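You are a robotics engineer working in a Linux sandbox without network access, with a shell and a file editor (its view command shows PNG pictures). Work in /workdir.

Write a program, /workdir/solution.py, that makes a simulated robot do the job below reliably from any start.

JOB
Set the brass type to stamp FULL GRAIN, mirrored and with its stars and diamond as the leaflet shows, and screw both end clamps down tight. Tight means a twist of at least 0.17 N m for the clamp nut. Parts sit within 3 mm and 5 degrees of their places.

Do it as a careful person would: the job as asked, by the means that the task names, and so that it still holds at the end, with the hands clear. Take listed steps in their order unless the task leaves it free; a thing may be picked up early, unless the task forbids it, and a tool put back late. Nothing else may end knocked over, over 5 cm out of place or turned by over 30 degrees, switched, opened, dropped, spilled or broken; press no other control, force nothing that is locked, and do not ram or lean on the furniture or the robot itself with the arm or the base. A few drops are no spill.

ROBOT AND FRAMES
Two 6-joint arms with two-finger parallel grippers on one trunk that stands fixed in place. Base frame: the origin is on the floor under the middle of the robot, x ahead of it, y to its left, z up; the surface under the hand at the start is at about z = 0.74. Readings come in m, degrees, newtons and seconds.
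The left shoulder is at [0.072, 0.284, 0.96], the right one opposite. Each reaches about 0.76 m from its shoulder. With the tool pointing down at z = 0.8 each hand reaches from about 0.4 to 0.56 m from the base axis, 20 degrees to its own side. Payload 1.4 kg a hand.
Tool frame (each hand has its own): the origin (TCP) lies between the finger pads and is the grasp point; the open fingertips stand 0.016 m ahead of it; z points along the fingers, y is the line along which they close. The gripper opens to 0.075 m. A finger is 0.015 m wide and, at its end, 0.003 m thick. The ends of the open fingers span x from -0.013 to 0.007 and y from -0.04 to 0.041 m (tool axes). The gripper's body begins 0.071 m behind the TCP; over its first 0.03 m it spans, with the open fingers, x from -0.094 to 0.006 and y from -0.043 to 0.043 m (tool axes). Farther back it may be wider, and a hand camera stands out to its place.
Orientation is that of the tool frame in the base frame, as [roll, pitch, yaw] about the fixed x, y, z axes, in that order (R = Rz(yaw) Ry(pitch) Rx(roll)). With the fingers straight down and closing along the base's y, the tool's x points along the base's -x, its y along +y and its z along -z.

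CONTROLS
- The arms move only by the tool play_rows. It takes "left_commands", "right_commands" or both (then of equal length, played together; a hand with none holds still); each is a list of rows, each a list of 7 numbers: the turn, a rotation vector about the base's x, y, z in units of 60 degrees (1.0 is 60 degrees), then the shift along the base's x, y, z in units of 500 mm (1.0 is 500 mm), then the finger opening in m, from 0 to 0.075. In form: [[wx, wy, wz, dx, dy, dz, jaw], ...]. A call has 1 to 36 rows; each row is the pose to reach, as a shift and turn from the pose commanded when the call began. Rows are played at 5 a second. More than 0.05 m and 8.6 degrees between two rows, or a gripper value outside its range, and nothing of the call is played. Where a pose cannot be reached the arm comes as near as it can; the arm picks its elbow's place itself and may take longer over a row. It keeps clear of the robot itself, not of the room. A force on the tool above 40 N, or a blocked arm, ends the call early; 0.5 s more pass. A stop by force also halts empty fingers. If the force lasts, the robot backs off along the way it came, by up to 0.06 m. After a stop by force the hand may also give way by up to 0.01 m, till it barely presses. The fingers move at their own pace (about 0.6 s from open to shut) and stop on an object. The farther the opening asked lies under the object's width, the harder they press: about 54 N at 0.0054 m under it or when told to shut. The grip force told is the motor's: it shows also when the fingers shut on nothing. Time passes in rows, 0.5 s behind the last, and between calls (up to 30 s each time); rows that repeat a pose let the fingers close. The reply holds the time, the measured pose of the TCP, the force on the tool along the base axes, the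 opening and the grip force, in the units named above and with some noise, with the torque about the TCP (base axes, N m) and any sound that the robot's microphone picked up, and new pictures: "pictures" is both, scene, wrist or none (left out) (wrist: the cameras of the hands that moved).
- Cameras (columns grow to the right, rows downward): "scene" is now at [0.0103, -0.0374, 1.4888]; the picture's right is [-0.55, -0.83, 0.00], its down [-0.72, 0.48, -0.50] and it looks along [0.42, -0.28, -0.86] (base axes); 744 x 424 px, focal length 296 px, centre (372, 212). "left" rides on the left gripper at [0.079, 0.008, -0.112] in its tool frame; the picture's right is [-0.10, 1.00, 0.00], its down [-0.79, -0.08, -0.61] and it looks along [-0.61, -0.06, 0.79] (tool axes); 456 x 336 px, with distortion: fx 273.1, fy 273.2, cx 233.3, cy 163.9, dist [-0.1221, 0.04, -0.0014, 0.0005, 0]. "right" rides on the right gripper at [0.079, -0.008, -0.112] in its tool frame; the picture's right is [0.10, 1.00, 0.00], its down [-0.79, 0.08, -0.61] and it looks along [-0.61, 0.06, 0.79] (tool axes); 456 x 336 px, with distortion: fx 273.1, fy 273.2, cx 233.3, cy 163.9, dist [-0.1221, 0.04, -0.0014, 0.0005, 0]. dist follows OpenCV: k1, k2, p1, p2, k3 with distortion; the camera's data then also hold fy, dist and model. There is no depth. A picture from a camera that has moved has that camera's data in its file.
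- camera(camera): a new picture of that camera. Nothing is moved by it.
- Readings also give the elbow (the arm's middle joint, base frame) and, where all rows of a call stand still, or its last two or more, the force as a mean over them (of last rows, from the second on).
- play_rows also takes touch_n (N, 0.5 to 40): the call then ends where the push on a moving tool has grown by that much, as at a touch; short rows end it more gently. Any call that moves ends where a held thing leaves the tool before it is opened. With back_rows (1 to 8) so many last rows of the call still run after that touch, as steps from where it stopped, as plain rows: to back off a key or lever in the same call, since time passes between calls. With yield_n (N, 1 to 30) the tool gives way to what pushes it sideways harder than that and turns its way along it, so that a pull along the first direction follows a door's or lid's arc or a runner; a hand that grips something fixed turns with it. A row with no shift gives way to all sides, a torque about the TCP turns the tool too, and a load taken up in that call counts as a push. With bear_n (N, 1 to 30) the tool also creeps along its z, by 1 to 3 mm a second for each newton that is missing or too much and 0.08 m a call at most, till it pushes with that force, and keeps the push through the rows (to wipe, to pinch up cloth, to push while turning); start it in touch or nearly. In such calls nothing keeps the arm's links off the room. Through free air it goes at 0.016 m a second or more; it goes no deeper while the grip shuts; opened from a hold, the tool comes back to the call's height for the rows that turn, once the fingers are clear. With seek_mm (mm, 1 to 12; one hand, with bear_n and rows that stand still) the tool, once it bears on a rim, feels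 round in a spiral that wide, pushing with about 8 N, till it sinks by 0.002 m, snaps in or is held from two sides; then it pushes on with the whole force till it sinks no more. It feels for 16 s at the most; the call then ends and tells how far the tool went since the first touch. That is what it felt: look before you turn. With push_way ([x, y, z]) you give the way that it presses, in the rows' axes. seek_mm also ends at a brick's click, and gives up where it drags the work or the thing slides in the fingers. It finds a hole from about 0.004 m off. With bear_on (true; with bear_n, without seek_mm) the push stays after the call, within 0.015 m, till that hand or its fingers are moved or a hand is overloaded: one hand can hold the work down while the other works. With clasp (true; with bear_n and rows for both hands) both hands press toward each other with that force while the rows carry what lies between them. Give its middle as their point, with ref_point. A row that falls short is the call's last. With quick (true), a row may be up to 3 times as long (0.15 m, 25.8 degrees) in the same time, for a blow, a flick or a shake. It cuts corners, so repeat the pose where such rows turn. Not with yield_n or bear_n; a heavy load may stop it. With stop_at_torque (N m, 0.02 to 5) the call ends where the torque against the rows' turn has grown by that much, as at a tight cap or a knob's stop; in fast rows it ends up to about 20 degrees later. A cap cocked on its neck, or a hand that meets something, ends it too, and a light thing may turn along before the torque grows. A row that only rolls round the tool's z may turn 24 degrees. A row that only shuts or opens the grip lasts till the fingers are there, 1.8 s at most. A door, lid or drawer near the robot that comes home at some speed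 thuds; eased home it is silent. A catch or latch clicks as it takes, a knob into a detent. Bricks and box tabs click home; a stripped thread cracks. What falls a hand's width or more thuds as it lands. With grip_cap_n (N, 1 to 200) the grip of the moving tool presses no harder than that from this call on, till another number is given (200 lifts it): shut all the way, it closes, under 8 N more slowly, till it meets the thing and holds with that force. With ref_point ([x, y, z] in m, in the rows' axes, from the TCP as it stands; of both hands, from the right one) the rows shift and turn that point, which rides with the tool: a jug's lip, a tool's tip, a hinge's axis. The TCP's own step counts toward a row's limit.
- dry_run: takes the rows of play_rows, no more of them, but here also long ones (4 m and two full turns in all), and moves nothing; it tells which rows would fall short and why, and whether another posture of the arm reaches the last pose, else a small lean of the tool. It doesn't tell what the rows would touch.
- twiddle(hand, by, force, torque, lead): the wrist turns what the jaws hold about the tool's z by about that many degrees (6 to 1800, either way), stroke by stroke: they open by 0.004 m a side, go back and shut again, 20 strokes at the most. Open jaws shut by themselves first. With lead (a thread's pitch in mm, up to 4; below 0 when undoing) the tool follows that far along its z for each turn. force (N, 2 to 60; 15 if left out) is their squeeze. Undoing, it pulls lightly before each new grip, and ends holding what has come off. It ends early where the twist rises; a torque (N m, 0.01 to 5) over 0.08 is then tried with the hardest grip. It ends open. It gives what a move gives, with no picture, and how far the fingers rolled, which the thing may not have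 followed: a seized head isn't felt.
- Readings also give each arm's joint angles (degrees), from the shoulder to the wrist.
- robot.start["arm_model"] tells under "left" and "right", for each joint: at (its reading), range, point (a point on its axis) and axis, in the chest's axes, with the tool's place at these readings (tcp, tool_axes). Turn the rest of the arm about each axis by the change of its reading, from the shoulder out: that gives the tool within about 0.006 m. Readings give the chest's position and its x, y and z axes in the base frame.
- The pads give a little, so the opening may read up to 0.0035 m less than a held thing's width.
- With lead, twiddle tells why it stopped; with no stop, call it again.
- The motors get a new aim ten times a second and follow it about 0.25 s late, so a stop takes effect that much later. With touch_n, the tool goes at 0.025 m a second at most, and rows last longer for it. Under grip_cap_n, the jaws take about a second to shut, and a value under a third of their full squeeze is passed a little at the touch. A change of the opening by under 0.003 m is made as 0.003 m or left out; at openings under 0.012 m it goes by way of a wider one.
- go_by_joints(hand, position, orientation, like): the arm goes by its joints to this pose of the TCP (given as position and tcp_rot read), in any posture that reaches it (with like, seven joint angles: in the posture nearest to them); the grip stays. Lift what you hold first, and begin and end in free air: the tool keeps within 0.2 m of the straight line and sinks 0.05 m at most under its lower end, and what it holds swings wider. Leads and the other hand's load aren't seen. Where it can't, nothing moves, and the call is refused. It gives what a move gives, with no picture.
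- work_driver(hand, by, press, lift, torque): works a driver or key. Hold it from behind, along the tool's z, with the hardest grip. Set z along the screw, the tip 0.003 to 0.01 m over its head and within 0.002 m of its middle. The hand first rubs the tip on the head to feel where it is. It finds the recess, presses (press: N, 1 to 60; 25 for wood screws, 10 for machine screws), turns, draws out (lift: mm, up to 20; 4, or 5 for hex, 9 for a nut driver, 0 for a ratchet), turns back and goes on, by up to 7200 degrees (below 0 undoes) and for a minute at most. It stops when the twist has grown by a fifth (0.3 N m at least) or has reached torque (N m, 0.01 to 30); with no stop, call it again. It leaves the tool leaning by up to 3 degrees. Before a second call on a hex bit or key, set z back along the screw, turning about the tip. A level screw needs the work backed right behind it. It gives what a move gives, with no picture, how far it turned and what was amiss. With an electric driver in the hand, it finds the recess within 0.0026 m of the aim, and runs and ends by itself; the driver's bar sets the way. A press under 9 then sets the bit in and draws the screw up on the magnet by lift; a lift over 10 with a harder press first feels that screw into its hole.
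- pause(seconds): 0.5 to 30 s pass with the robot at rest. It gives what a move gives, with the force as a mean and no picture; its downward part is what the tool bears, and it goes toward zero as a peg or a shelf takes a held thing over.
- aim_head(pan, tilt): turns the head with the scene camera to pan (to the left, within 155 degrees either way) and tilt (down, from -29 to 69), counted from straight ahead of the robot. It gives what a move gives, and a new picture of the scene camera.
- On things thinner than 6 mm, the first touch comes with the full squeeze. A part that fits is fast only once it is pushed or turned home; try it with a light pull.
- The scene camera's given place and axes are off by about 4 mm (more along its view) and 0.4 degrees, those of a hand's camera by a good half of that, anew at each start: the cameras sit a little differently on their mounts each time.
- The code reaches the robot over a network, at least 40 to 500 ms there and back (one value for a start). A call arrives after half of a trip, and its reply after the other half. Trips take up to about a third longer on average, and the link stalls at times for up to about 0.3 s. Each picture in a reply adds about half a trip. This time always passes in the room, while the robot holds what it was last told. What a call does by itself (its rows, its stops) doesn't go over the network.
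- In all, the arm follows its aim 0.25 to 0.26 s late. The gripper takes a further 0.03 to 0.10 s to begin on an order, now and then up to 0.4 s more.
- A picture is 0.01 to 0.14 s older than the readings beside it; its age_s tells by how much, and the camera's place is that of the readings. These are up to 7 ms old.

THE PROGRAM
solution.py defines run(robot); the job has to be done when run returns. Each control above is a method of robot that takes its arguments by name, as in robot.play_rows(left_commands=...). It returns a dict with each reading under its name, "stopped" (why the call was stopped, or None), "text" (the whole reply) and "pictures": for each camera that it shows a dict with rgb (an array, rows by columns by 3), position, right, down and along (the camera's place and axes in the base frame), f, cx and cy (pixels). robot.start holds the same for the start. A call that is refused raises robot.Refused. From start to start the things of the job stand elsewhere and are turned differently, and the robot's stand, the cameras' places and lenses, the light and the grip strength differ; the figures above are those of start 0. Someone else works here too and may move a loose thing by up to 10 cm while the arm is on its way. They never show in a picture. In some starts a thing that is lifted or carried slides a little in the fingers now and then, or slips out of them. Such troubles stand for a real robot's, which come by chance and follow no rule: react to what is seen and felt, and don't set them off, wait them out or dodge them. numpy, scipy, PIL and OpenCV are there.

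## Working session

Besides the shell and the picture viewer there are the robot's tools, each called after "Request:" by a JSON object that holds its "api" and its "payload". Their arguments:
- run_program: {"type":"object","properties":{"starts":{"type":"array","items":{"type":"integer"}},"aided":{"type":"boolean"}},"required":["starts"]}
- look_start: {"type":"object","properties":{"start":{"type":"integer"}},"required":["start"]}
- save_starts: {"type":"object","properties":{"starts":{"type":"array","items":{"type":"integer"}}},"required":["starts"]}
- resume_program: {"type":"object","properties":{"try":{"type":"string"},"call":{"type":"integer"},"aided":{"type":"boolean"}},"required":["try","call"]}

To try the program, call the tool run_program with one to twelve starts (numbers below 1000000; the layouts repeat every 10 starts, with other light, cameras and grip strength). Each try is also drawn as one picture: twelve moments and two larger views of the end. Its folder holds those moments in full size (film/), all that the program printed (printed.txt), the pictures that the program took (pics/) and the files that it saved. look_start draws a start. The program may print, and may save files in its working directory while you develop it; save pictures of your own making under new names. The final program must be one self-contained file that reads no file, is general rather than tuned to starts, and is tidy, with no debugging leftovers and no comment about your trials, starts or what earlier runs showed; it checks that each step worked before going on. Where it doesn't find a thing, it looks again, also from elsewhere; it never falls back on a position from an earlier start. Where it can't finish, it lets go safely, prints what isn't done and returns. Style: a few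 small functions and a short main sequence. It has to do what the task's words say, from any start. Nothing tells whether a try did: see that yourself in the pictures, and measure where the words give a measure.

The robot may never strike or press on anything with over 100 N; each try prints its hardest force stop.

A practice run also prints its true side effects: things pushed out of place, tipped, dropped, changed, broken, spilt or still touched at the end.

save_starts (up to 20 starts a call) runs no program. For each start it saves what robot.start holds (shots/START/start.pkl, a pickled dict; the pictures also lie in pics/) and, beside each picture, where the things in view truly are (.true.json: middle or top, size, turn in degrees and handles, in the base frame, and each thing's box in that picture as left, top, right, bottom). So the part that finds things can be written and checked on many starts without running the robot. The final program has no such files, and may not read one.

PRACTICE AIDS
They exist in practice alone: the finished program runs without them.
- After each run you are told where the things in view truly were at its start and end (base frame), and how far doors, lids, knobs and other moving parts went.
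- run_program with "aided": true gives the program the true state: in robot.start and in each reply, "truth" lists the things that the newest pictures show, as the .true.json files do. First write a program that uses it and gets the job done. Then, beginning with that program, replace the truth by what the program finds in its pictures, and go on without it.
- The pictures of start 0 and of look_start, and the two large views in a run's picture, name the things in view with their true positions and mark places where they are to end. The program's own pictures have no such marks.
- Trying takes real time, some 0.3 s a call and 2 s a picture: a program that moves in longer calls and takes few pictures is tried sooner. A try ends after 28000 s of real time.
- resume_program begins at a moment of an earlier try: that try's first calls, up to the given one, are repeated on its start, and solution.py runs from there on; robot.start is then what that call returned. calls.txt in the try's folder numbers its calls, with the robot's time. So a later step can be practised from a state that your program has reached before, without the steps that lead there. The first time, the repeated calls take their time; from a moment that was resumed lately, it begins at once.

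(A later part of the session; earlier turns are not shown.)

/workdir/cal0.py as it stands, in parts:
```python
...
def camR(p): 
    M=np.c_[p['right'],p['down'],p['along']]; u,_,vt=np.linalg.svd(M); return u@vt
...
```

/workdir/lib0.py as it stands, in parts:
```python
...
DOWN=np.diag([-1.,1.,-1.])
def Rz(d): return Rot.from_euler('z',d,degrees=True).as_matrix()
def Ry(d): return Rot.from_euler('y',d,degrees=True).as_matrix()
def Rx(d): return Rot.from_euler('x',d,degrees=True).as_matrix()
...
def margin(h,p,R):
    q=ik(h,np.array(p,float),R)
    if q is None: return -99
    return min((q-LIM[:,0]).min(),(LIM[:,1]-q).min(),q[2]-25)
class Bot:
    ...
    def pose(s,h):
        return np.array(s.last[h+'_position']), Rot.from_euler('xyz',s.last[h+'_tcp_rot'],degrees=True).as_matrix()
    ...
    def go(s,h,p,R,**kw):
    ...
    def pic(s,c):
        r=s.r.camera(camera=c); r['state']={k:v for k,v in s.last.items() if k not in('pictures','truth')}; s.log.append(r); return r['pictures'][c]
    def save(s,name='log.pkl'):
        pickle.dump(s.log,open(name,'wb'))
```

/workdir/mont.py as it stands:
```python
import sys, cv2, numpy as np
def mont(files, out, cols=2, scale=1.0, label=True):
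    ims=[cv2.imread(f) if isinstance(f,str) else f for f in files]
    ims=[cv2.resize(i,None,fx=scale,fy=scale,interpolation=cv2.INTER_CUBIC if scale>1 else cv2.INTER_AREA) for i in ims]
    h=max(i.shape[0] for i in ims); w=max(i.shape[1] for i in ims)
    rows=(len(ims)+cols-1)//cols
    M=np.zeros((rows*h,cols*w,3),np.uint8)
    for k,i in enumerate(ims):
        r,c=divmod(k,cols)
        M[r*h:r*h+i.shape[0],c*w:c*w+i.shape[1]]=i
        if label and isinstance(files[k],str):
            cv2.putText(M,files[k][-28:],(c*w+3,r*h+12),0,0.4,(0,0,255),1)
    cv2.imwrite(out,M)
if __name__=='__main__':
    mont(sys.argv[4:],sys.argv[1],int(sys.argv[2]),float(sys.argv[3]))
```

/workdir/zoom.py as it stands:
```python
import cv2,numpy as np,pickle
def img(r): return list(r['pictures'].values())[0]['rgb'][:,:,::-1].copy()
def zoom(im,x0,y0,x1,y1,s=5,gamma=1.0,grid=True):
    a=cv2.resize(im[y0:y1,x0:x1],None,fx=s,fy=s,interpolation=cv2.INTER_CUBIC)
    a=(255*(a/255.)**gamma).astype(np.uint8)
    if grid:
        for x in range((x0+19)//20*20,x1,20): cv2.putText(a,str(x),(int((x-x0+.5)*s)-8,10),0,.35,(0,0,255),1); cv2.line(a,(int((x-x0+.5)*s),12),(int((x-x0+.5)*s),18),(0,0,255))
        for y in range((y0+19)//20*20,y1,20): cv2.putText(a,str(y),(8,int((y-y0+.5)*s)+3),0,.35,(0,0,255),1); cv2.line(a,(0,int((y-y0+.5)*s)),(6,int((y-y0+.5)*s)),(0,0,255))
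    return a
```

View /workdir/v/a.png

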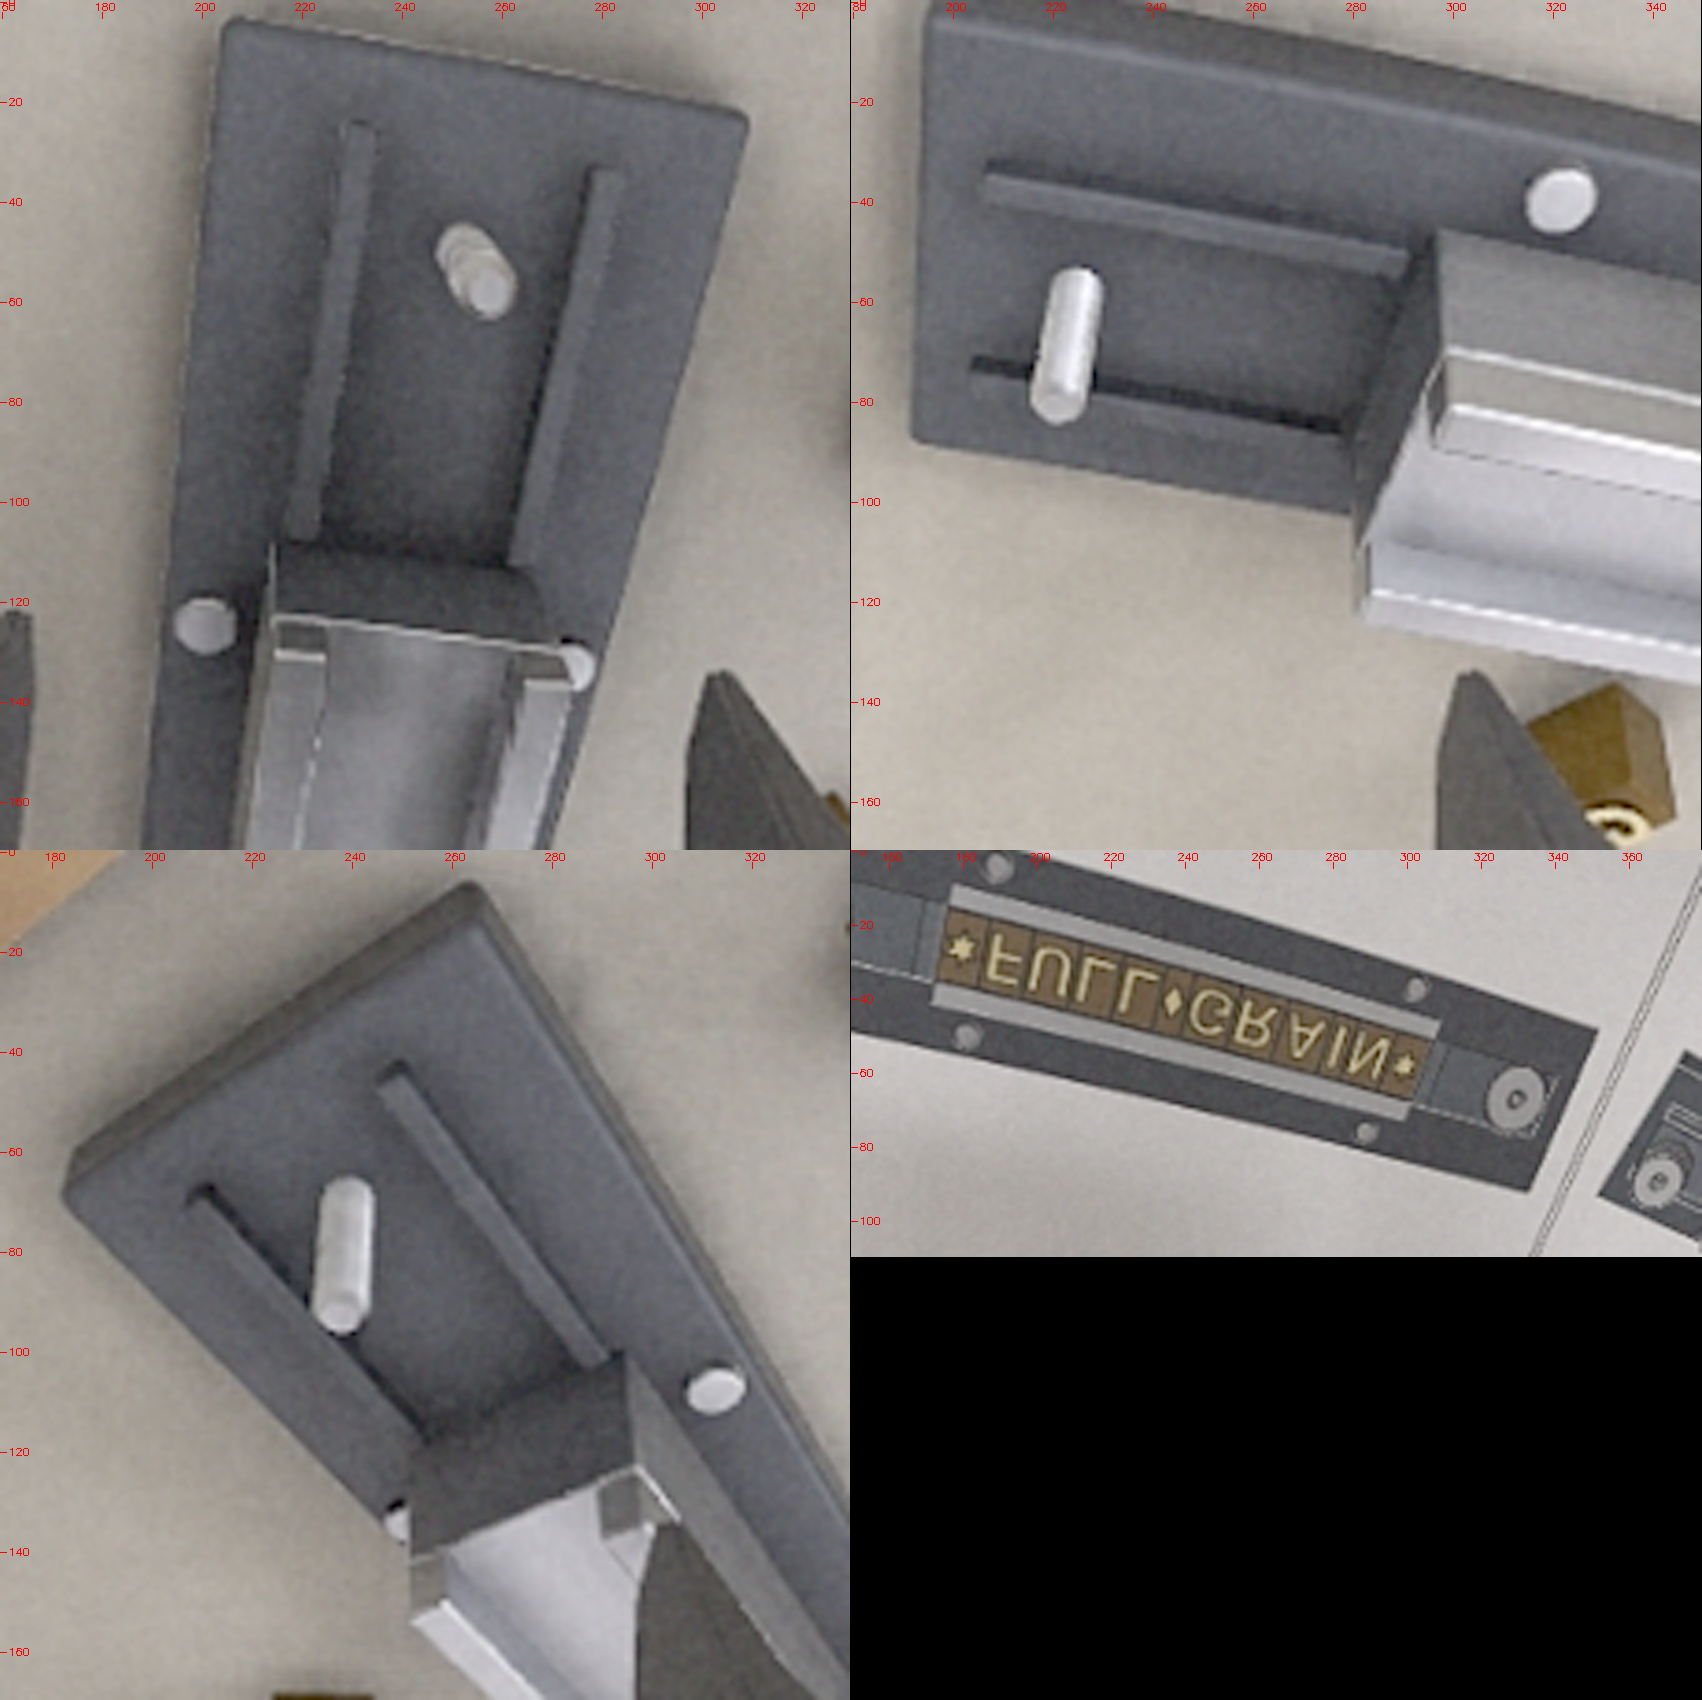

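```bash
cd /workdir; cat > body.py <<'E'
def path_ok(h,p0,R0,p,R):
    w=Rot.from_matrix(R@R0.T).as_rotvec()
    return all(margin(h,p0+(p-p0)*t,Rot.from_rotvec(w*t).as_matrix()@R0)>3 for t in np.linspace(0.1,1,10))
def run(robot):
    b=Bot(robot)
    rng=np.random.default_rng(1)
    for h,s in(('left',1),('right',-1)):
        b.go(h,[0.27,0.42*s,0.95],DOWN)
    b.pic('scene')
    T=[t for t in b.log[-1]['truth'] if 'type' in t['name'] or 'clamp' in t['name']]
    C=np.array([t['centre'] for t in T])
    mid=C.mean(0)
    for h,s in(('left',1),('right',-1)):
        n=0
        for it in range(20000):
            R=Rz(rng.uniform(-120,120))@Ry(rng.uniform(-25,15))@Rx(rng.uniform(-15,15))@DOWN
            p=np.array([rng.uniform(0.25,0.56),rng.uniform(-0.35,0.3),rng.uniform(0.835,0.90)])
            if p[1]*s<-0.12 or margin(h,p,R)<8: continue
            cam=p+R@[0.079,0,-0.112]
            L=(C-cam)@R@np.array([[0,1,0],[-.79,0,-.61],[-.61,0,.79]]).T
            u=L[:,0]/L[:,2]*273; v=L[:,1]/L[:,2]*273
            vis=(L[:,2]>0)&(abs(u)<210)&(v>-150)&((v<-30)|((abs(u)<55)&(v<70)))
            if vis.sum()<4: continue
            if not path_ok(h,*b.pose(h),p,R): continue
            b.go(h,p,R,hold=1); b.pic(h); n+=1
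            if n%6==0:
                for d in ([0.02,0.02,0.02],[-0.02,-0.02,0.0]):
                    if path_ok(h,p,R,p+d,Rz(d[0]*300)@R):
                        b.go(h,p+d,Rz(d[0]*300)@R); b.go(h,p,R,hold=1); b.pic(h)
            if n>=30: break
        p,R=b.pose(h)
        b.go(h,p*[0.8,1,1]+[0,0.05*s,0.03],R)
        b.go(h,[0.27,0.42*s,0.95],DOWN)
    b.pic('scene')
    b.log.append(robot.start)
    b.save()
E
cat lib0.py body.py > solution.py
```

```text
(no output)
```

Request:
{"api": "run_program", "payload": {"starts": [5,12,27], "aided": true}}

```text
start 5: the program ran to its end; ended at 202 s after 188 calls; force stops 0; side effects: none; picture: runs/005_start5/film.png
truly, at the start (base frame, m): star type middle [0.73, -0.314, 0.752], turned 74.0 degrees; letter f type middle [0.618, -0.285, 0.752], turned -20.0 degrees; letter u type middle [0.27, -0.109, 0.752], turned 11.0 degrees; letter l type middle [0.354, -0.109, 0.752], turned 88.0 degrees; diamond type middle [0.389, -0.007, 0.752], turned 54.0 degrees; letter g type middle [0.547, 0.012, 0.752], turned -124.0 degrees; letter r type middle [0.619, 0.003, 0.752], turned 175.0 degrees; letter a type middle [0.4, -0.073, 0.752], turned -89.0 degrees; letter i type middle [0.364, -0.229, 0.752], turned 123.0 degrees; letter n type middle [0.374, -0.281, 0.752], turned 146.0 degrees; star type middle [0.623, -0.237, 0.752], turned 78.0 degrees; end clamp middle [0.463, 0.262, 0.757], turned 162.0 degrees; end clamp middle [0.591, 0.08, 0.757], turned -66.0 degrees; clamp nut middle [0.393, 0.079, 0.751], turned -24.0 degrees; clamp nut middle [0.318, -0.032, 0.751], turned 54.0 degrees; letter o type middle [0.438, -0.184, 0.761], turned -90.0 degrees
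truly, at the end (base frame, m): star type middle [0.73, -0.314, 0.752], turned 74.0 degrees; letter f type middle [0.618, -0.285, 0.752], turned -20.0 degrees; letter u type middle [0.27, -0.109, 0.752], turned 11.0 degrees; letter l type middle [0.354, -0.109, 0.752], turned 88.0 degrees; letter l type middle [0.544, -0.336, 0.752], turned -155.0 degrees; diamond type middle [0.389, -0.007, 0.752], turned 54.0 degrees; letter g type middle [0.547, 0.012, 0.752], turned -124.0 degrees; letter r type middle [0.619, 0.003, 0.752], turned 175.0 degrees; letter a type middle [0.4, -0.073, 0.752], turned -89.0 degrees; letter i type middle [0.364, -0.229, 0.752], turned 123.0 degrees; letter n type middle [0.374, -0.281, 0.752], turned 146.0 degrees; star type middle [0.623, -0.237, 0.752], turned 78.0 degrees; end clamp middle [0.463, 0.262, 0.757], turned 162.0 degrees; end clamp middle [0.591, 0.08, 0.757], turned -66.0 degrees; clamp nut middle [0.393, 0.079, 0.751], turned -24.0 degrees; clamp nut middle [0.318, -0.032, 0.751], turned 54.0 degrees
5 -0.8 -0.9] F [-0.4, -1.1, -1.0] t 162.0 m 41
right go [ 0.4056 -0.242   0.8946] err mm [ 0.6 -0.9 -1.5] deg [-0.   0.7  0.3] F [2.6, 1.2, -0.8] t 164.2 m 53
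right go [ 0.3275 -0.0846  0.8748] err mm [-3.  -2.4  1.5] deg [ 0.4 -0.2 -0.3] F [-0.7, -1.4, -0.1] t 166.9 m 49
right go [ 0.362  -0.3121  0.872 ] err mm [ 4.5 -1.   1.1] deg [-0.1 -0.2  0.8] F [-2.0, 0.0, -1.0] t 170.5 m 42
right go [ 0.3721 -0.2446  0.889 ] err mm [-1.6  2.4 -1.5] deg [-0.   0.1 -0.4] F [-1.1, 0.6, -0.6] t 172.2 m 39
right go [ 0.303  -0.1254  0.8768] err mm [ 1.4  0.3 -1.9] deg [0.4 0.5 0.2] F [-1.3, -1.0, -0.7] t 173.8 m 47
right go [ 0.4452 -0.045   0.8604] err mm [-1.5 -0.3  4.1] deg [-0.5 -0.4 -0.2] F [-3.9, -1.9, -0.1] t 176.1 m 36
right go [ 0.4652 -0.025   0.8804] err mm [ 0.2 -3.6 -0.9] deg [ 0.1 -0.  -0.5] F [-3.8, -2.7, -0.5] t 176.9 m 26
right go [ 0.4452 -0.045   0.8604] err mm [-2.7  2.6 -1.9] deg [-0.1  0.9  0.8] F [4.5, 1.7, 0.4] t 177.8 m 36
right go [ 0.4252 -0.065   0.8604] err mm [ 1.2  2.4 -0.1] deg [-0.  -0.2 -0.1] F [4.1, 1.8, -0.2] t 178.8 m 32
right go [ 0.4452 -0.045   0.8604] err mm [ 0.9 -1.7  3.5] deg [ 0.1 -0.8 -0.6] F [-3.3, -1.7, 0.1] t 179.8 m 36
right go [ 0.2918 -0.1311  0.8471] err mm [-2.6  0.6 -3.5] deg [-0.5  0.3 -0.1] F [1.1, 0.0, 0.4] t 184.0 m 45
right go [ 0.4935 -0.3231  0.8927] err mm [1.2 0.5 1.5] deg [-1.  -1.1  0.3] F [-2.7, 0.3, 0.2] t 186.5 m 40
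right go [ 0.3668 -0.1635  0.8729] err mm [ 2.8 -1.5  1. ] deg [ 0.7  0.9 -0.9] F [-1.7, -1.0, -0.6] t 188.6 m 28
right go [ 0.253  -0.2783  0.8435] err mm [-2.6  2.6 -3.8] deg [-0.9  0.   0. ] F [1.8, -0.2, 0.4] t 190.4 m 26
right go [0.3423 0.0598 0.8732] err mm [-0.5 -0.2  2.3] deg [ 0.  -0.5  0.3] F [-3.0, -3.3, 0.4] t 193.1 m 33
right go [ 0.3276 -0.145   0.8692] err mm [-2.1 -4.4 -1.7] deg [-0.6  0.4 -0.7] F [2.7, 0.6, -0.4] t 195.1 m 53
right go [ 0.3476 -0.125   0.8892] err mm [3.3 0.4 0.8] deg [ 0.3 -0.2  0. ] F [-1.5, -0.3, -0.4] t 196.0 m 49
right go [ 0.3276 -0.145   0.8692] err mm [-1.7  1.1 -0.4] deg [0.1 0.4 0.7] F [1.6, 2.0, -0.5] t 196.9 m 53
right go [ 0.3076 -0.165   0.8692] err mm [-0.1 -0.9 -0.3] deg [-0.   0.3  0.2] F [2.6, 0.8, 0.3] t 197.8 m 46
right go [ 0.3276 -0.145   0.8692] err mm [2.3 0.3 0.3] deg [ 0.  -0.9 -0.9] F [-2.4, -1.4, -0.4] t 198.7 m 53
right go [ 0.2639 -0.1947  0.8995] err mm [1.4 2.7 0.9] deg [-0.1 -0.   0.1] F [1.4, 1.1, -0.2] t 200.1 m 40
right go [ 0.27 -0.42  0.95] err mm [-4.2 -0.7  2.6] deg [ 0.3 -0.1 -0.1] F [-2.6, 1.5, -0.5] t 201.8 m 19

start 12: the program ran to its end; ended at 295 s after 188 calls; force stops 0; side effects: none; picture: runs/005_start12/film.png
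truly, at the start (base frame, m): star type middle [0.617, 0.07, 0.752], turned -69.0 degrees; letter f type middle [0.567, 0.049, 0.752], turned -22.0 degrees; letter u type middle [0.634, -0.067, 0.752], turned 11.0 degrees; letter l type middle [0.534, -0.048, 0.752], turned 121.0 degrees; letter l type middle [0.639, -0.223, 0.752], turned 54.0 degrees; diamond type middle [0.395, -0.156, 0.752], turned -178.0 degrees; letter g type middle [0.561, -0.107, 0.752], turned -55.0 degrees; letter r type middle [0.385, -0.069, 0.752], turned 10.0 degrees; letter a type middle [0.615, -0.304, 0.752], turned -70.0 degrees; letter i type middle [0.366, -0.326, 0.752], turned 149.0 degrees; letter n type middle [0.253, -0.238, 0.752], turned 97.0 degrees; star type middle [0.364, -0.234, 0.752], turned -142.0 degrees; end clamp middle [0.461, 0.164, 0.757], turned -34.0 degrees; end clamp middle [0.538, 0.127, 0.757], turned -68.0 degrees; clamp nut middle [0.394, 0.274, 0.751], turned -112.0 degrees; clamp nut middle [0.33, 0.05, 0.751], turned -140.0 degrees
truly, at the end (base frame, m): star type middle [0.617, 0.07, 0.752], turned -69.0 degrees; letter f type middle [0.567, 0.049, 0.752], turned -22.0 degrees; letter u type middle [0.634, -0.067, 0.752], turned 11.0 degrees; letter l type middle [0.534, -0.048, 0.752], turned 121.0 degrees; letter l type middle [0.639, -0.223, 0.752], turned 54.0 degrees; diamond type middle [0.395, -0.156, 0.752], turned -178.0 degrees; letter g type middle [0.561, -0.107, 0.752], turned -55.0 degrees; letter r type middle [0.385, -0.069, 0.752], turned 10.0 degrees; letter a type middle [0.615, -0.304, 0.752], turned -70.0 degrees; letter i type middle [0.366, -0.326, 0.752], turned 149.0 degrees; letter n type middle [0.253, -0.238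, 0.752], turned 97.0 degrees; star type middle [0.364, -0.234, 0.752], turned -142.0 degrees; end clamp middle [0.461, 0.164, 0.757], turned -34.0 degrees; end clamp middle [0.538, 0.127, 0.757], turned -68.0 degrees; clamp nut middle [0.394, 0.274, 0.751], turned -112.0 degrees; clamp nut middle [0.33, 0.05, 0.751], turned -140.0 degrees
 deg [-0.3 -0.4 -0.6] F [-2.3, -0.1, -0.3] t 237.3 m 53
right go [ 0.362  -0.3121  0.872 ] err mm [ 2.9 -0.2  0. ] deg [ 0.2 -0.1  0.3] F [-1.9, 0.4, -1.2] t 240.2 m 42
right go [ 0.3721 -0.2446  0.889 ] err mm [-1.8 -1.1 -0.6] deg [-0.2  0.1  0. ] F [0.8, 0.0, -1.4] t 242.8 m 39
right go [ 0.303  -0.1254  0.8768] err mm [-0.8 -0.4 -2.2] deg [0.6 0.5 0.1] F [1.6, 1.1, 1.0] t 245.4 m 47
right go [ 0.4452 -0.045   0.8604] err mm [2.  1.  2.3] deg [-0.8 -0.4 -0.2] F [-3.6, -1.1, 0.2] t 248.7 m 36
right go [ 0.4935 -0.3231  0.8927] err mm [-1.  -1.2 -0.4] deg [-0.5 -0.  -0.4] F [1.2, -0.8, 0.4] t 252.8 m 40
right go [ 0.253  -0.2783  0.8435] err mm [ 1.8  3.9 -1.6] deg [-0.2  0.6 -0.3] F [2.5, 0.0, -0.4] t 256.1 m 26
right go [ 0.273  -0.2583  0.8635] err mm [-3.1 -1.6  0.8] deg [-0.2 -0.3 -0.1] F [-1.9, 0.0, -1.2] t 258.0 m 33
right go [ 0.253  -0.2783  0.8435] err mm [ 1.6  0.5 -0. ] deg [-0.2  0.3  0.9] F [0.5, 0.2, 0.8] t 259.3 m 26
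right go [ 0.233  -0.2983  0.8435] err mm [-0.1  0.9  1.1] deg [ 0.1 -0.6 -0.4] F [1.6, -1.3, -0.1] t 261.3 m 22
right go [ 0.253  -0.2783  0.8435] err mm [-2.  -1.8  0.3] deg [ 0.   0.3 -0.4] F [-1.3, 0.4, -0.1] t 262.7 m 26
right go [ 0.2953 -0.2409  0.8969] err mm [ 1.9 -0.6 -0.4] deg [-0.1 -0.2  0.6] F [0.6, 0.9, 0.9] t 266.9 m 25
right go [0.3423 0.0598 0.8732] err mm [ 0.5 -1.3  1.2] deg [ 0.4  0.2 -0.3] F [-3.2, -4.4, -0.4] t 270.4 m 33
right go [ 0.3276 -0.145   0.8692] err mm [-0.4  4.  -1.5] deg [-0.6  0.1 -0.4] F [0.2, 1.8, 0.4] t 273.5 m 53
right go [0.347  0.1101 0.8752] err mm [-0.5  0.3  0.8] deg [0.3 0.2 0.9] F [-2.8, -5.8, -1.0] t 276.8 m 9
right go [0.3194 0.0047 0.8978] err mm [ 3.1 -1.3  0.3] deg [-0.3 -0.3 -0.9] F [-1.9, -2.3, -0.4] t 279.4 m 45
right go [ 0.4074 -0.0762  0.8778] err mm [-2.8 -1.7 -0.8] deg [ 0.5 -0.3  0.6] F [-2.5, -0.9, 0.0] t 282.9 m 43
right go [ 0.4274 -0.0562  0.8978] err mm [-1.2 -0.5 -1.7] deg [-0.2 -0.1 -0.6] F [-5.0, -1.7, -0.9] t 284.9 m 35
right go [ 0.4074 -0.0762  0.8778] err mm [-0.6 -0.7 -3.4] deg [0.1 0.6 0.8] F [2.0, 1.8, 0.4] t 286.3 m 43
right go [ 0.3874 -0.0962  0.8778] err mm [-1.5 -1.   0.3] deg [ 0.1 -0.  -0.1] F [2.4, 1.4, -0.2] t 288.1 m 46
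right go [ 0.4074 -0.0762  0.8778] err mm [ 3.5 -0.8  1.2] deg [-0.2 -0.5 -0.6] F [-3.3, -0.4, -0.1] t 289.5 m 43
right go [ 0.3287 -0.127   0.909 ] err mm [1.5 3.2 2.5] deg [-0.1 -0.1  0.1] F [2.0, 0.9, 0.1] t 291.7 m 43
right go [ 0.27 -0.42  0.95] err mm [-1.8  0.6  1.1] deg [-0.   0.  -0.2] F [-1.5, 0.7, -0.7] t 294.3 m 19

start 27: the program crashed; ended at 0 s after 1 calls; force stops 0; side effects: none; picture: runs/005_start27/film.png
truly, at the start (base frame, m): star type middle [0.594, -0.141, 0.752], turned -39.0 degrees; letter f type middle [0.64, -0.09, 0.752], turned 145.0 degrees; letter u type middle [0.345, -0.205, 0.752], turned 112.0 degrees; letter l type middle [0.612, 0.055, 0.752], turned 159.0 degrees; letter l type middle [0.382, 0.011, 0.752], turned 171.0 degrees; diamond type middle [0.532, -0.013, 0.752], turned -3.0 degrees; letter g type middle [0.531, -0.163, 0.752], turned -172.0 degrees; letter r type middle [0.331, -0.087, 0.752], turned -87.0 degrees; letter a type middle [0.482, -0.142, 0.752], turned 73.0 degrees; letter i type middle [0.33, -0.167, 0.752], turned -115.0 degrees; letter n type middle [0.31, 0.011, 0.752], turned 154.0 degrees; star type middle [0.409, -0.104, 0.752], turned -111.0 degrees; end clamp middle [0.504, 0.288, 0.757], turned 83.0 degrees; end clamp middle [0.584, 0.118, 0.757], turned -163.0 degrees; clamp nut middle [0.275, 0.117, 0.751], turned 62.0 degrees; clamp nut middle [0.553, 0.22, 0.751], turned -44.0 degrees
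truly, at the end (base frame, m): star type middle [0.594, -0.141, 0.752], turned -39.0 degrees; letter f type middle [0.64, -0.09, 0.752], turned 145.0 degrees; letter u type middle [0.345, -0.205, 0.752], turned 112.0 degrees; letter l type middle [0.612, 0.055, 0.752], turned 159.0 degrees; letter l type middle [0.382, 0.011, 0.752], turned 171.0 degrees; diamond type middle [0.532, -0.013, 0.752], turned -3.0 degrees; letter g type middle [0.531, -0.163, 0.752], turned -172.0 degrees; letter r type middle [0.331, -0.087, 0.752], turned -87.0 degrees; letter a type middle [0.482, -0.142, 0.752], turned 73.0 degrees; letter i type middle [0.33, -0.167, 0.752], turned -115.0 degrees; letter n type middle [0.31, 0.011, 0.752], turned 154.0 degrees; star type middle [0.409, -0.104, 0.752], turned -111.0 degrees; end clamp middle [0.504, 0.288, 0.757], turned 83.0 degrees; end clamp middle [0.584, 0.118, 0.757], turned -163.0 degrees; clamp nut middle [0.275, 0.117, 0.751], turned 62.0 degrees; clamp nut middle [0.553, 0.22, 0.751], turned -44.0 degrees
Traceback (most recent call last):
  File "solution.py", line 63, in run
    b.go(h,[0.27,0.42*s,0.95],DOWN)
    ~~~~^^^^^^^^^^^^^^^^^^^^^^^^^^^
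  File "solution.py", line 47, in go
    s.rel(h,np.array(p)-p0,w,**kw)
    ~~~~~^^^^^^^^^^^^^^^^^^^^^^^^^
  File "solution.py", line 39, in rel
    s.last=s.r.play_rows(**{h+'_commands':[[float(x) for x in r] for r in rows]},**kw)
           ~~~~~~~~~~~~~^^^^^^^^^^^^^^^^^^^^^^^^^^^^^^^^^^^^^^^^^^^^^^^^^^^^^^^^^^^^^^
Refused: 0.0751 is not a number from 0 to 0.075
```

```bash
ls /workdir/runs
```

```text
002_start1
003_start5
004_start5
005_start12
005_start27
005_start5
```

```bash
cd /workdir; cat > seg0.py <<'E'
import cv2,numpy as np,pickle
from mont import mont
from zoom import img
def norm(rgb):
    a=rgb.astype(np.float32)
    top=a[:max(120,0)].reshape(-1,3) if a.shape[1]<500 else a.reshape(-1,3)
    l=top.mean(1)
    ref=np.median(top[l>np.percentile(l,60)],0)
    return a/ref,ref
if __name__=='__main__':
  out=[]
  for run in ('005_start5','005_start12'):
    L=pickle.load(open(f'runs/{run}/log.pkl','rb'))
    for k in (3,15,50,66):
        rgb=list(L[k]['pictures'].values())[0]['rgb']
        n,ref=norm(rgb); print(ref)
        n=cv2.GaussianBlur(n,(0,0),0.8)
        s=n.sum(2)+0.05
        y=(n[...,0]-n[...,2])/s; g=(n[...,1]-n[...,2])/(n[...,0]-n[...,2]+1e-3)
        out+= [rgb[:,:,::-1].copy()]
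        v=np.dstack([np.clip(-y*2000,0,255),np.clip(g*300*(y>0.05),0,255),np.clip(y*600,0,255)]).astype(np.uint8)
        out+=[v]
  mont(out,'v/a.png',4,1)
E
python3 seg0.py
```

```text
[178. 183. 180.]
[178. 182. 180.]
[170. 161. 150.]
[156. 148. 139.]
[220. 210. 192.]
[219. 209. 193.]
[208. 198. 178.]
[196. 186. 165.]
```

View /workdir/v/a.png

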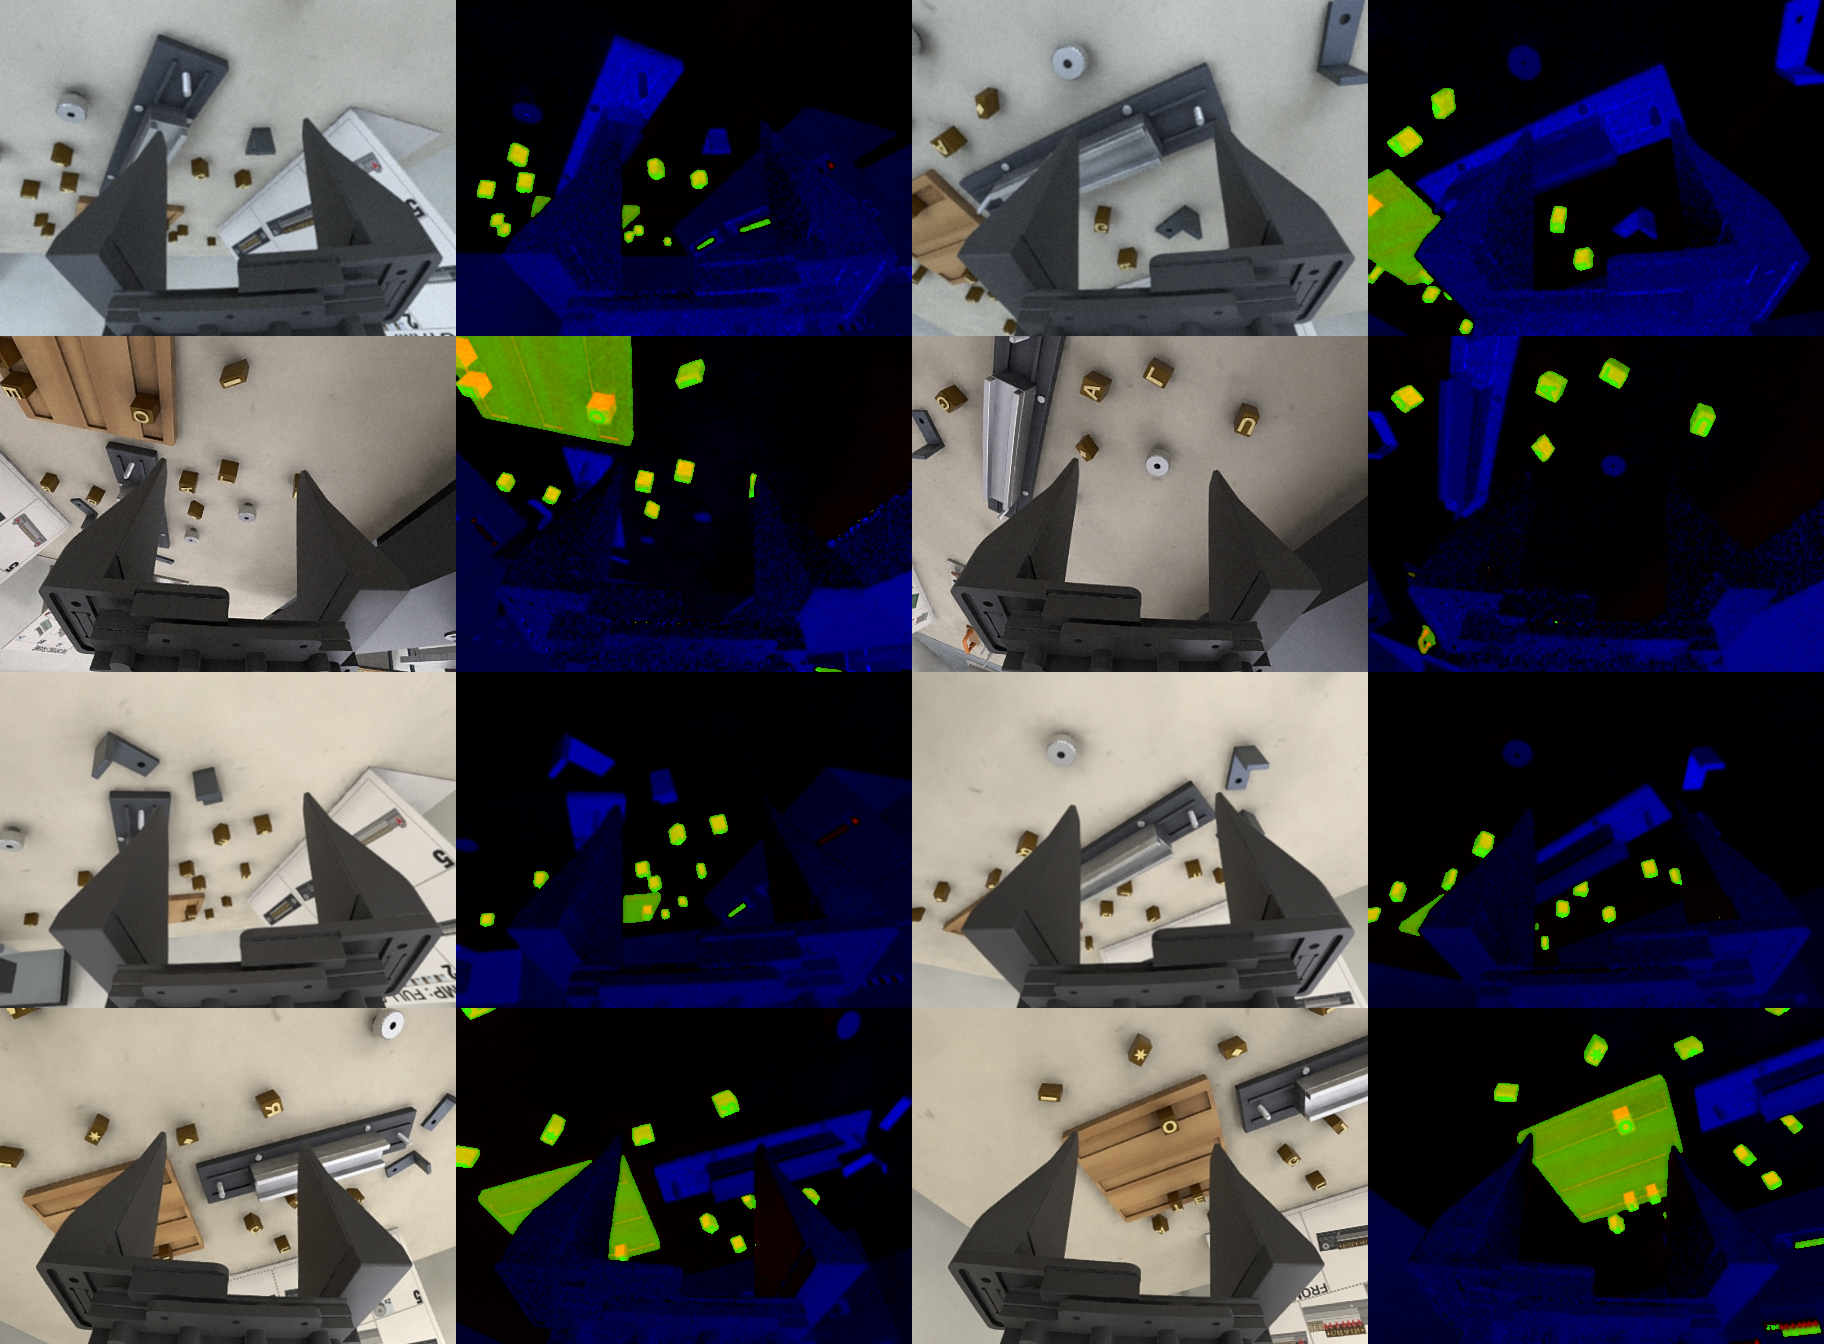

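Request:
{"api": "save_starts", "payload": {"starts": [110,221,332,443,554,665,776,887,998,1009]}}

```text
shots/110: start.pkl, pics/000_scene.true.json, pics/000_right.true.json, pics/000_left.true.json
shots/221: start.pkl, pics/000_scene.true.json, pics/000_right.true.json, pics/000_left.true.json
shots/332: start.pkl, pics/000_scene.true.json, pics/000_right.true.json, pics/000_left.true.json
shots/443: start.pkl, pics/000_scene.true.json, pics/000_right.true.json, pics/000_left.true.json
shots/554: start.pkl, pics/000_scene.true.json, pics/000_right.true.json, pics/000_left.true.json
shots/665: start.pkl, pics/000_scene.true.json, pics/000_right.true.json, pics/000_left.true.json
shots/776: start.pkl, pics/000_scene.true.json, pics/000_right.true.json, pics/000_left.true.json
shots/887: start.pkl, pics/000_scene.true.json, pics/000_right.true.json, pics/000_left.true.json
shots/998: start.pkl, pics/000_scene.true.json, pics/000_right.true.json, pics/000_left.true.json
shots/1009: start.pkl, pics/000_scene.true.json, pics/000_right.true.json, pics/000_left.true.json
```

```bash
cd /workdir; cat > t2.py <<'E'
from cal0 import *
from zoom import zoom
from mont import mont
import glob
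np.set_printoptions(precision=4,suppress=True,linewidth=200)
out=[]
for f in sorted(glob.glob('shots/*/start.pkl')):
    d=pickle.load(open(f,'rb'))
    s=f.split('/')[1]
    for h in('right','left'):
        p=d['pictures'][h]
        R=Rot.from_euler('xyz',d[h+'_tcp_rot'],degrees=True).as_matrix(); t=np.array(d[h+'_position'])
        print(s,h,R.T@(p['position']-t),Rot.from_matrix(R.T@camR(p)).as_euler('xyz',degrees=True).round(1),p['f'],p['fy'],p['cx'],p['cy'],p['dist'],p['rgb'].shape)
        if h=='right': out.append(zoom(p['rgb'][:,:,::-1].copy(),150,110,320,160,2.5))
    p=d['pictures']['scene']; print('   ',p['position'],p['f'],p['cx'],p['cy'],p['rgb'].shape)
mont(out,'v/a.png',4,1)
E
python3 t2.py | head -42
```

```text
0 right [ 0.08   -0.0072 -0.1116] [-37.7   0.1  84.4] 273.1 273.2 233.3 163.9 [-0.1221  0.04   -0.0014  0.0005  0.    ] (336, 456, 3)
0 left [ 0.0794  0.0077 -0.1123] [-37.7  -0.   95.5] 273.1 273.2 233.3 163.9 [-0.1221  0.04   -0.0014  0.0005  0.    ] (336, 456, 3)
    [ 0.0103 -0.0374  1.4888] 295.9 372.0 212.0 (424, 744, 3)
1 right [ 0.0789 -0.0078 -0.1115] [-37.7   0.   84.4] 273.1 273.2 233.3 163.9 [-0.1221  0.04   -0.0014  0.0005  0.    ] (336, 456, 3)
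1 left [ 0.0797  0.0082 -0.1118] [-37.8  -0.1  95.6] 273.1 273.2 233.3 163.9 [-0.1221  0.04   -0.0014  0.0005  0.    ] (336, 456, 3)
    [ 0.0152 -0.0183  1.4853] 261.0 372.0 212.0 (424, 744, 3)
1009 right [ 0.0806 -0.008  -0.1117] [-37.8   0.   84.3] 273.1 273.2 233.3 163.9 [-0.1221  0.04   -0.0014  0.0005  0.    ] (336, 456, 3)
1009 left [ 0.0795  0.0073 -0.1122] [-37.7   0.   95.4] 273.1 273.2 233.3 163.9 [-0.1221  0.04   -0.0014  0.0005  0.    ] (336, 456, 3)
    [ 0.0326 -0.0134  1.504 ] 267.8 372.0 212.0 (424, 744, 3)
110 right [ 0.0796 -0.0067 -0.1117] [-37.7   0.   84.3] 273.1 273.2 233.3 163.9 [-0.1221  0.04   -0.0014  0.0005  0.    ] (336, 456, 3)
110 left [ 0.0798  0.0076 -0.1115] [-37.8  -0.   95.5] 273.1 273.2 233.3 163.9 [-0.1221  0.04   -0.0014  0.0005  0.    ] (336, 456, 3)
    [ 0.0131 -0.0408  1.4935] 303.4 372.0 212.0 (424, 744, 3)
2 right [ 0.0793 -0.0088 -0.1116] [-37.7   0.   84.4] 273.1 273.2 233.3 163.9 [-0.1221  0.04   -0.0014  0.0005  0.    ] (336, 456, 3)
2 left [ 0.079   0.0082 -0.1119] [-37.7   0.   95.6] 273.1 273.2 233.3 163.9 [-0.1221  0.04   -0.0014  0.0005  0.    ] (336, 456, 3)
    [0.0204 0.0022 1.4853] 321.0 372.0 212.0 (424, 744, 3)
221 right [ 0.0801 -0.0084 -0.1113] [-37.6  -0.1  84.4] 273.1 273.2 233.3 163.9 [-0.1221  0.04   -0.0014  0.0005  0.    ] (336, 456, 3)
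221 left [ 0.0789  0.0076 -0.1119] [-37.6   0.   95.7] 273.1 273.2 233.3 163.9 [-0.1221  0.04   -0.0014  0.0005  0.    ] (336, 456, 3)
    [ 0.0256 -0.0041  1.4934] 315.2 372.0 212.0 (424, 744, 3)
3 right [ 0.0792 -0.0068 -0.1117] [-37.8  -0.   84.4] 273.1 273.2 233.3 163.9 [-0.1221  0.04   -0.0014  0.0005  0.    ] (336, 456, 3)
3 left [ 0.08    0.0081 -0.1117] [-37.9  -0.   95.6] 273.1 273.2 233.3 163.9 [-0.1221  0.04   -0.0014  0.0005  0.    ] (336, 456, 3)
    [0.0163 0.0096 1.4846] 328.3 372.0 212.0 (424, 744, 3)
332 right [ 0.0788 -0.0071 -0.1116] [-37.8   0.   84.4] 273.1 273.2 233.3 163.9 [-0.1221  0.04   -0.0014  0.0005  0.    ] (336, 456, 3)
332 left [ 0.0799  0.0081 -0.1119] [-37.7   0.   95.6] 273.1 273.2 233.3 163.9 [-0.1221  0.04   -0.0014  0.0005  0.    ] (336, 456, 3)
    [ 0.0195 -0.0157  1.4887] 258.6 372.0 212.0 (424, 744, 3)
4 right [ 0.0803 -0.0078 -0.1115] [-37.7   0.1  84.5] 273.1 273.2 233.3 163.9 [-0.1221  0.04   -0.0014  0.0005  0.    ] (336, 456, 3)
4 left [ 0.0793  0.0073 -0.1119] [-37.8   0.1  95.7] 273.1 273.2 233.3 163.9 [-0.1221  0.04   -0.0014  0.0005  0.    ] (336, 456, 3)
    [ 0.0076 -0.0406  1.4884] 351.6 372.0 212.0 (424, 744, 3)
443 right [ 0.0802 -0.0085 -0.1117] [-37.7   0.   84.3] 273.1 273.2 233.3 163.9 [-0.1221  0.04   -0.0014  0.0005  0.    ] (336, 456, 3)
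443 left [ 0.0791  0.0074 -0.1118] [-37.7  -0.   95.5] 273.1 273.2 233.3 163.9 [-0.1221  0.04   -0.0014  0.0005  0.    ] (336, 456, 3)
    [0.0247 0.0018 1.4921] 324.9 372.0 212.0 (424, 744, 3)
5 right [ 0.0795 -0.0091 -0.1113] [-37.7  -0.   84.4] 273.1 273.2 233.3 163.9 [-0.1221  0.04   -0.0014  0.0005  0.    ] (336, 456, 3)
5 left [ 0.0792  0.0082 -0.1119] [-37.7  -0.1  95.7] 273.1 273.2 233.3 163.9 [-0.1221  0.04   -0.0014  0.0005  0.    ] (336, 456, 3)
    [ 0.0226 -0.0013  1.4898] 347.8 372.0 212.0 (424, 744, 3)
554 right [ 0.0803 -0.0074 -0.1118] [-37.7   0.   84.4] 273.1 273.2 233.3 163.9 [-0.1221  0.04   -0.0014  0.0005  0.    ] (336, 456, 3)
554 left [ 0.08    0.0076 -0.1121] [-37.8  -0.   95.6] 273.1 273.2 233.3 163.9 [-0.1221  0.04   -0.0014  0.0005  0.    ] (336, 456, 3)
    [ 0.006  -0.0422  1.4882] 275.0 372.0 212.0 (424, 744, 3)
6 right [ 0.0786 -0.0082 -0.1117] [-37.7  -0.   84.4] 273.1 273.2 233.3 163.9 [-0.1221  0.04   -0.0014  0.0005  0.    ] (336, 456, 3)
6 left [ 0.0794  0.008  -0.1117] [-37.7   0.   95.6] 273.1 273.2 233.3 163.9 [-0.1221  0.04   -0.0014  0.0005  0.    ] (336, 456, 3)
    [ 0.0228 -0.0091  1.4906] 339.1 372.0 212.0 (424, 744, 3)
665 right [ 0.0802 -0.0085 -0.1113] [-37.7   0.1  84.4] 273.1 273.2 233.3 163.9 [-0.1221  0.04   -0.0014  0.0005  0.    ] (336, 456, 3)
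665 left [ 0.0793  0.0075 -0.1118] [-37.7   0.1  95.6] 273.1 273.2 233.3 163.9 [-0.1221  0.04   -0.0014  0.0005  0.    ] (336, 456, 3)
    [ 0.0148 -0.0242  1.4867] 310.6 372.0 212.0 (424, 744, 3)
```

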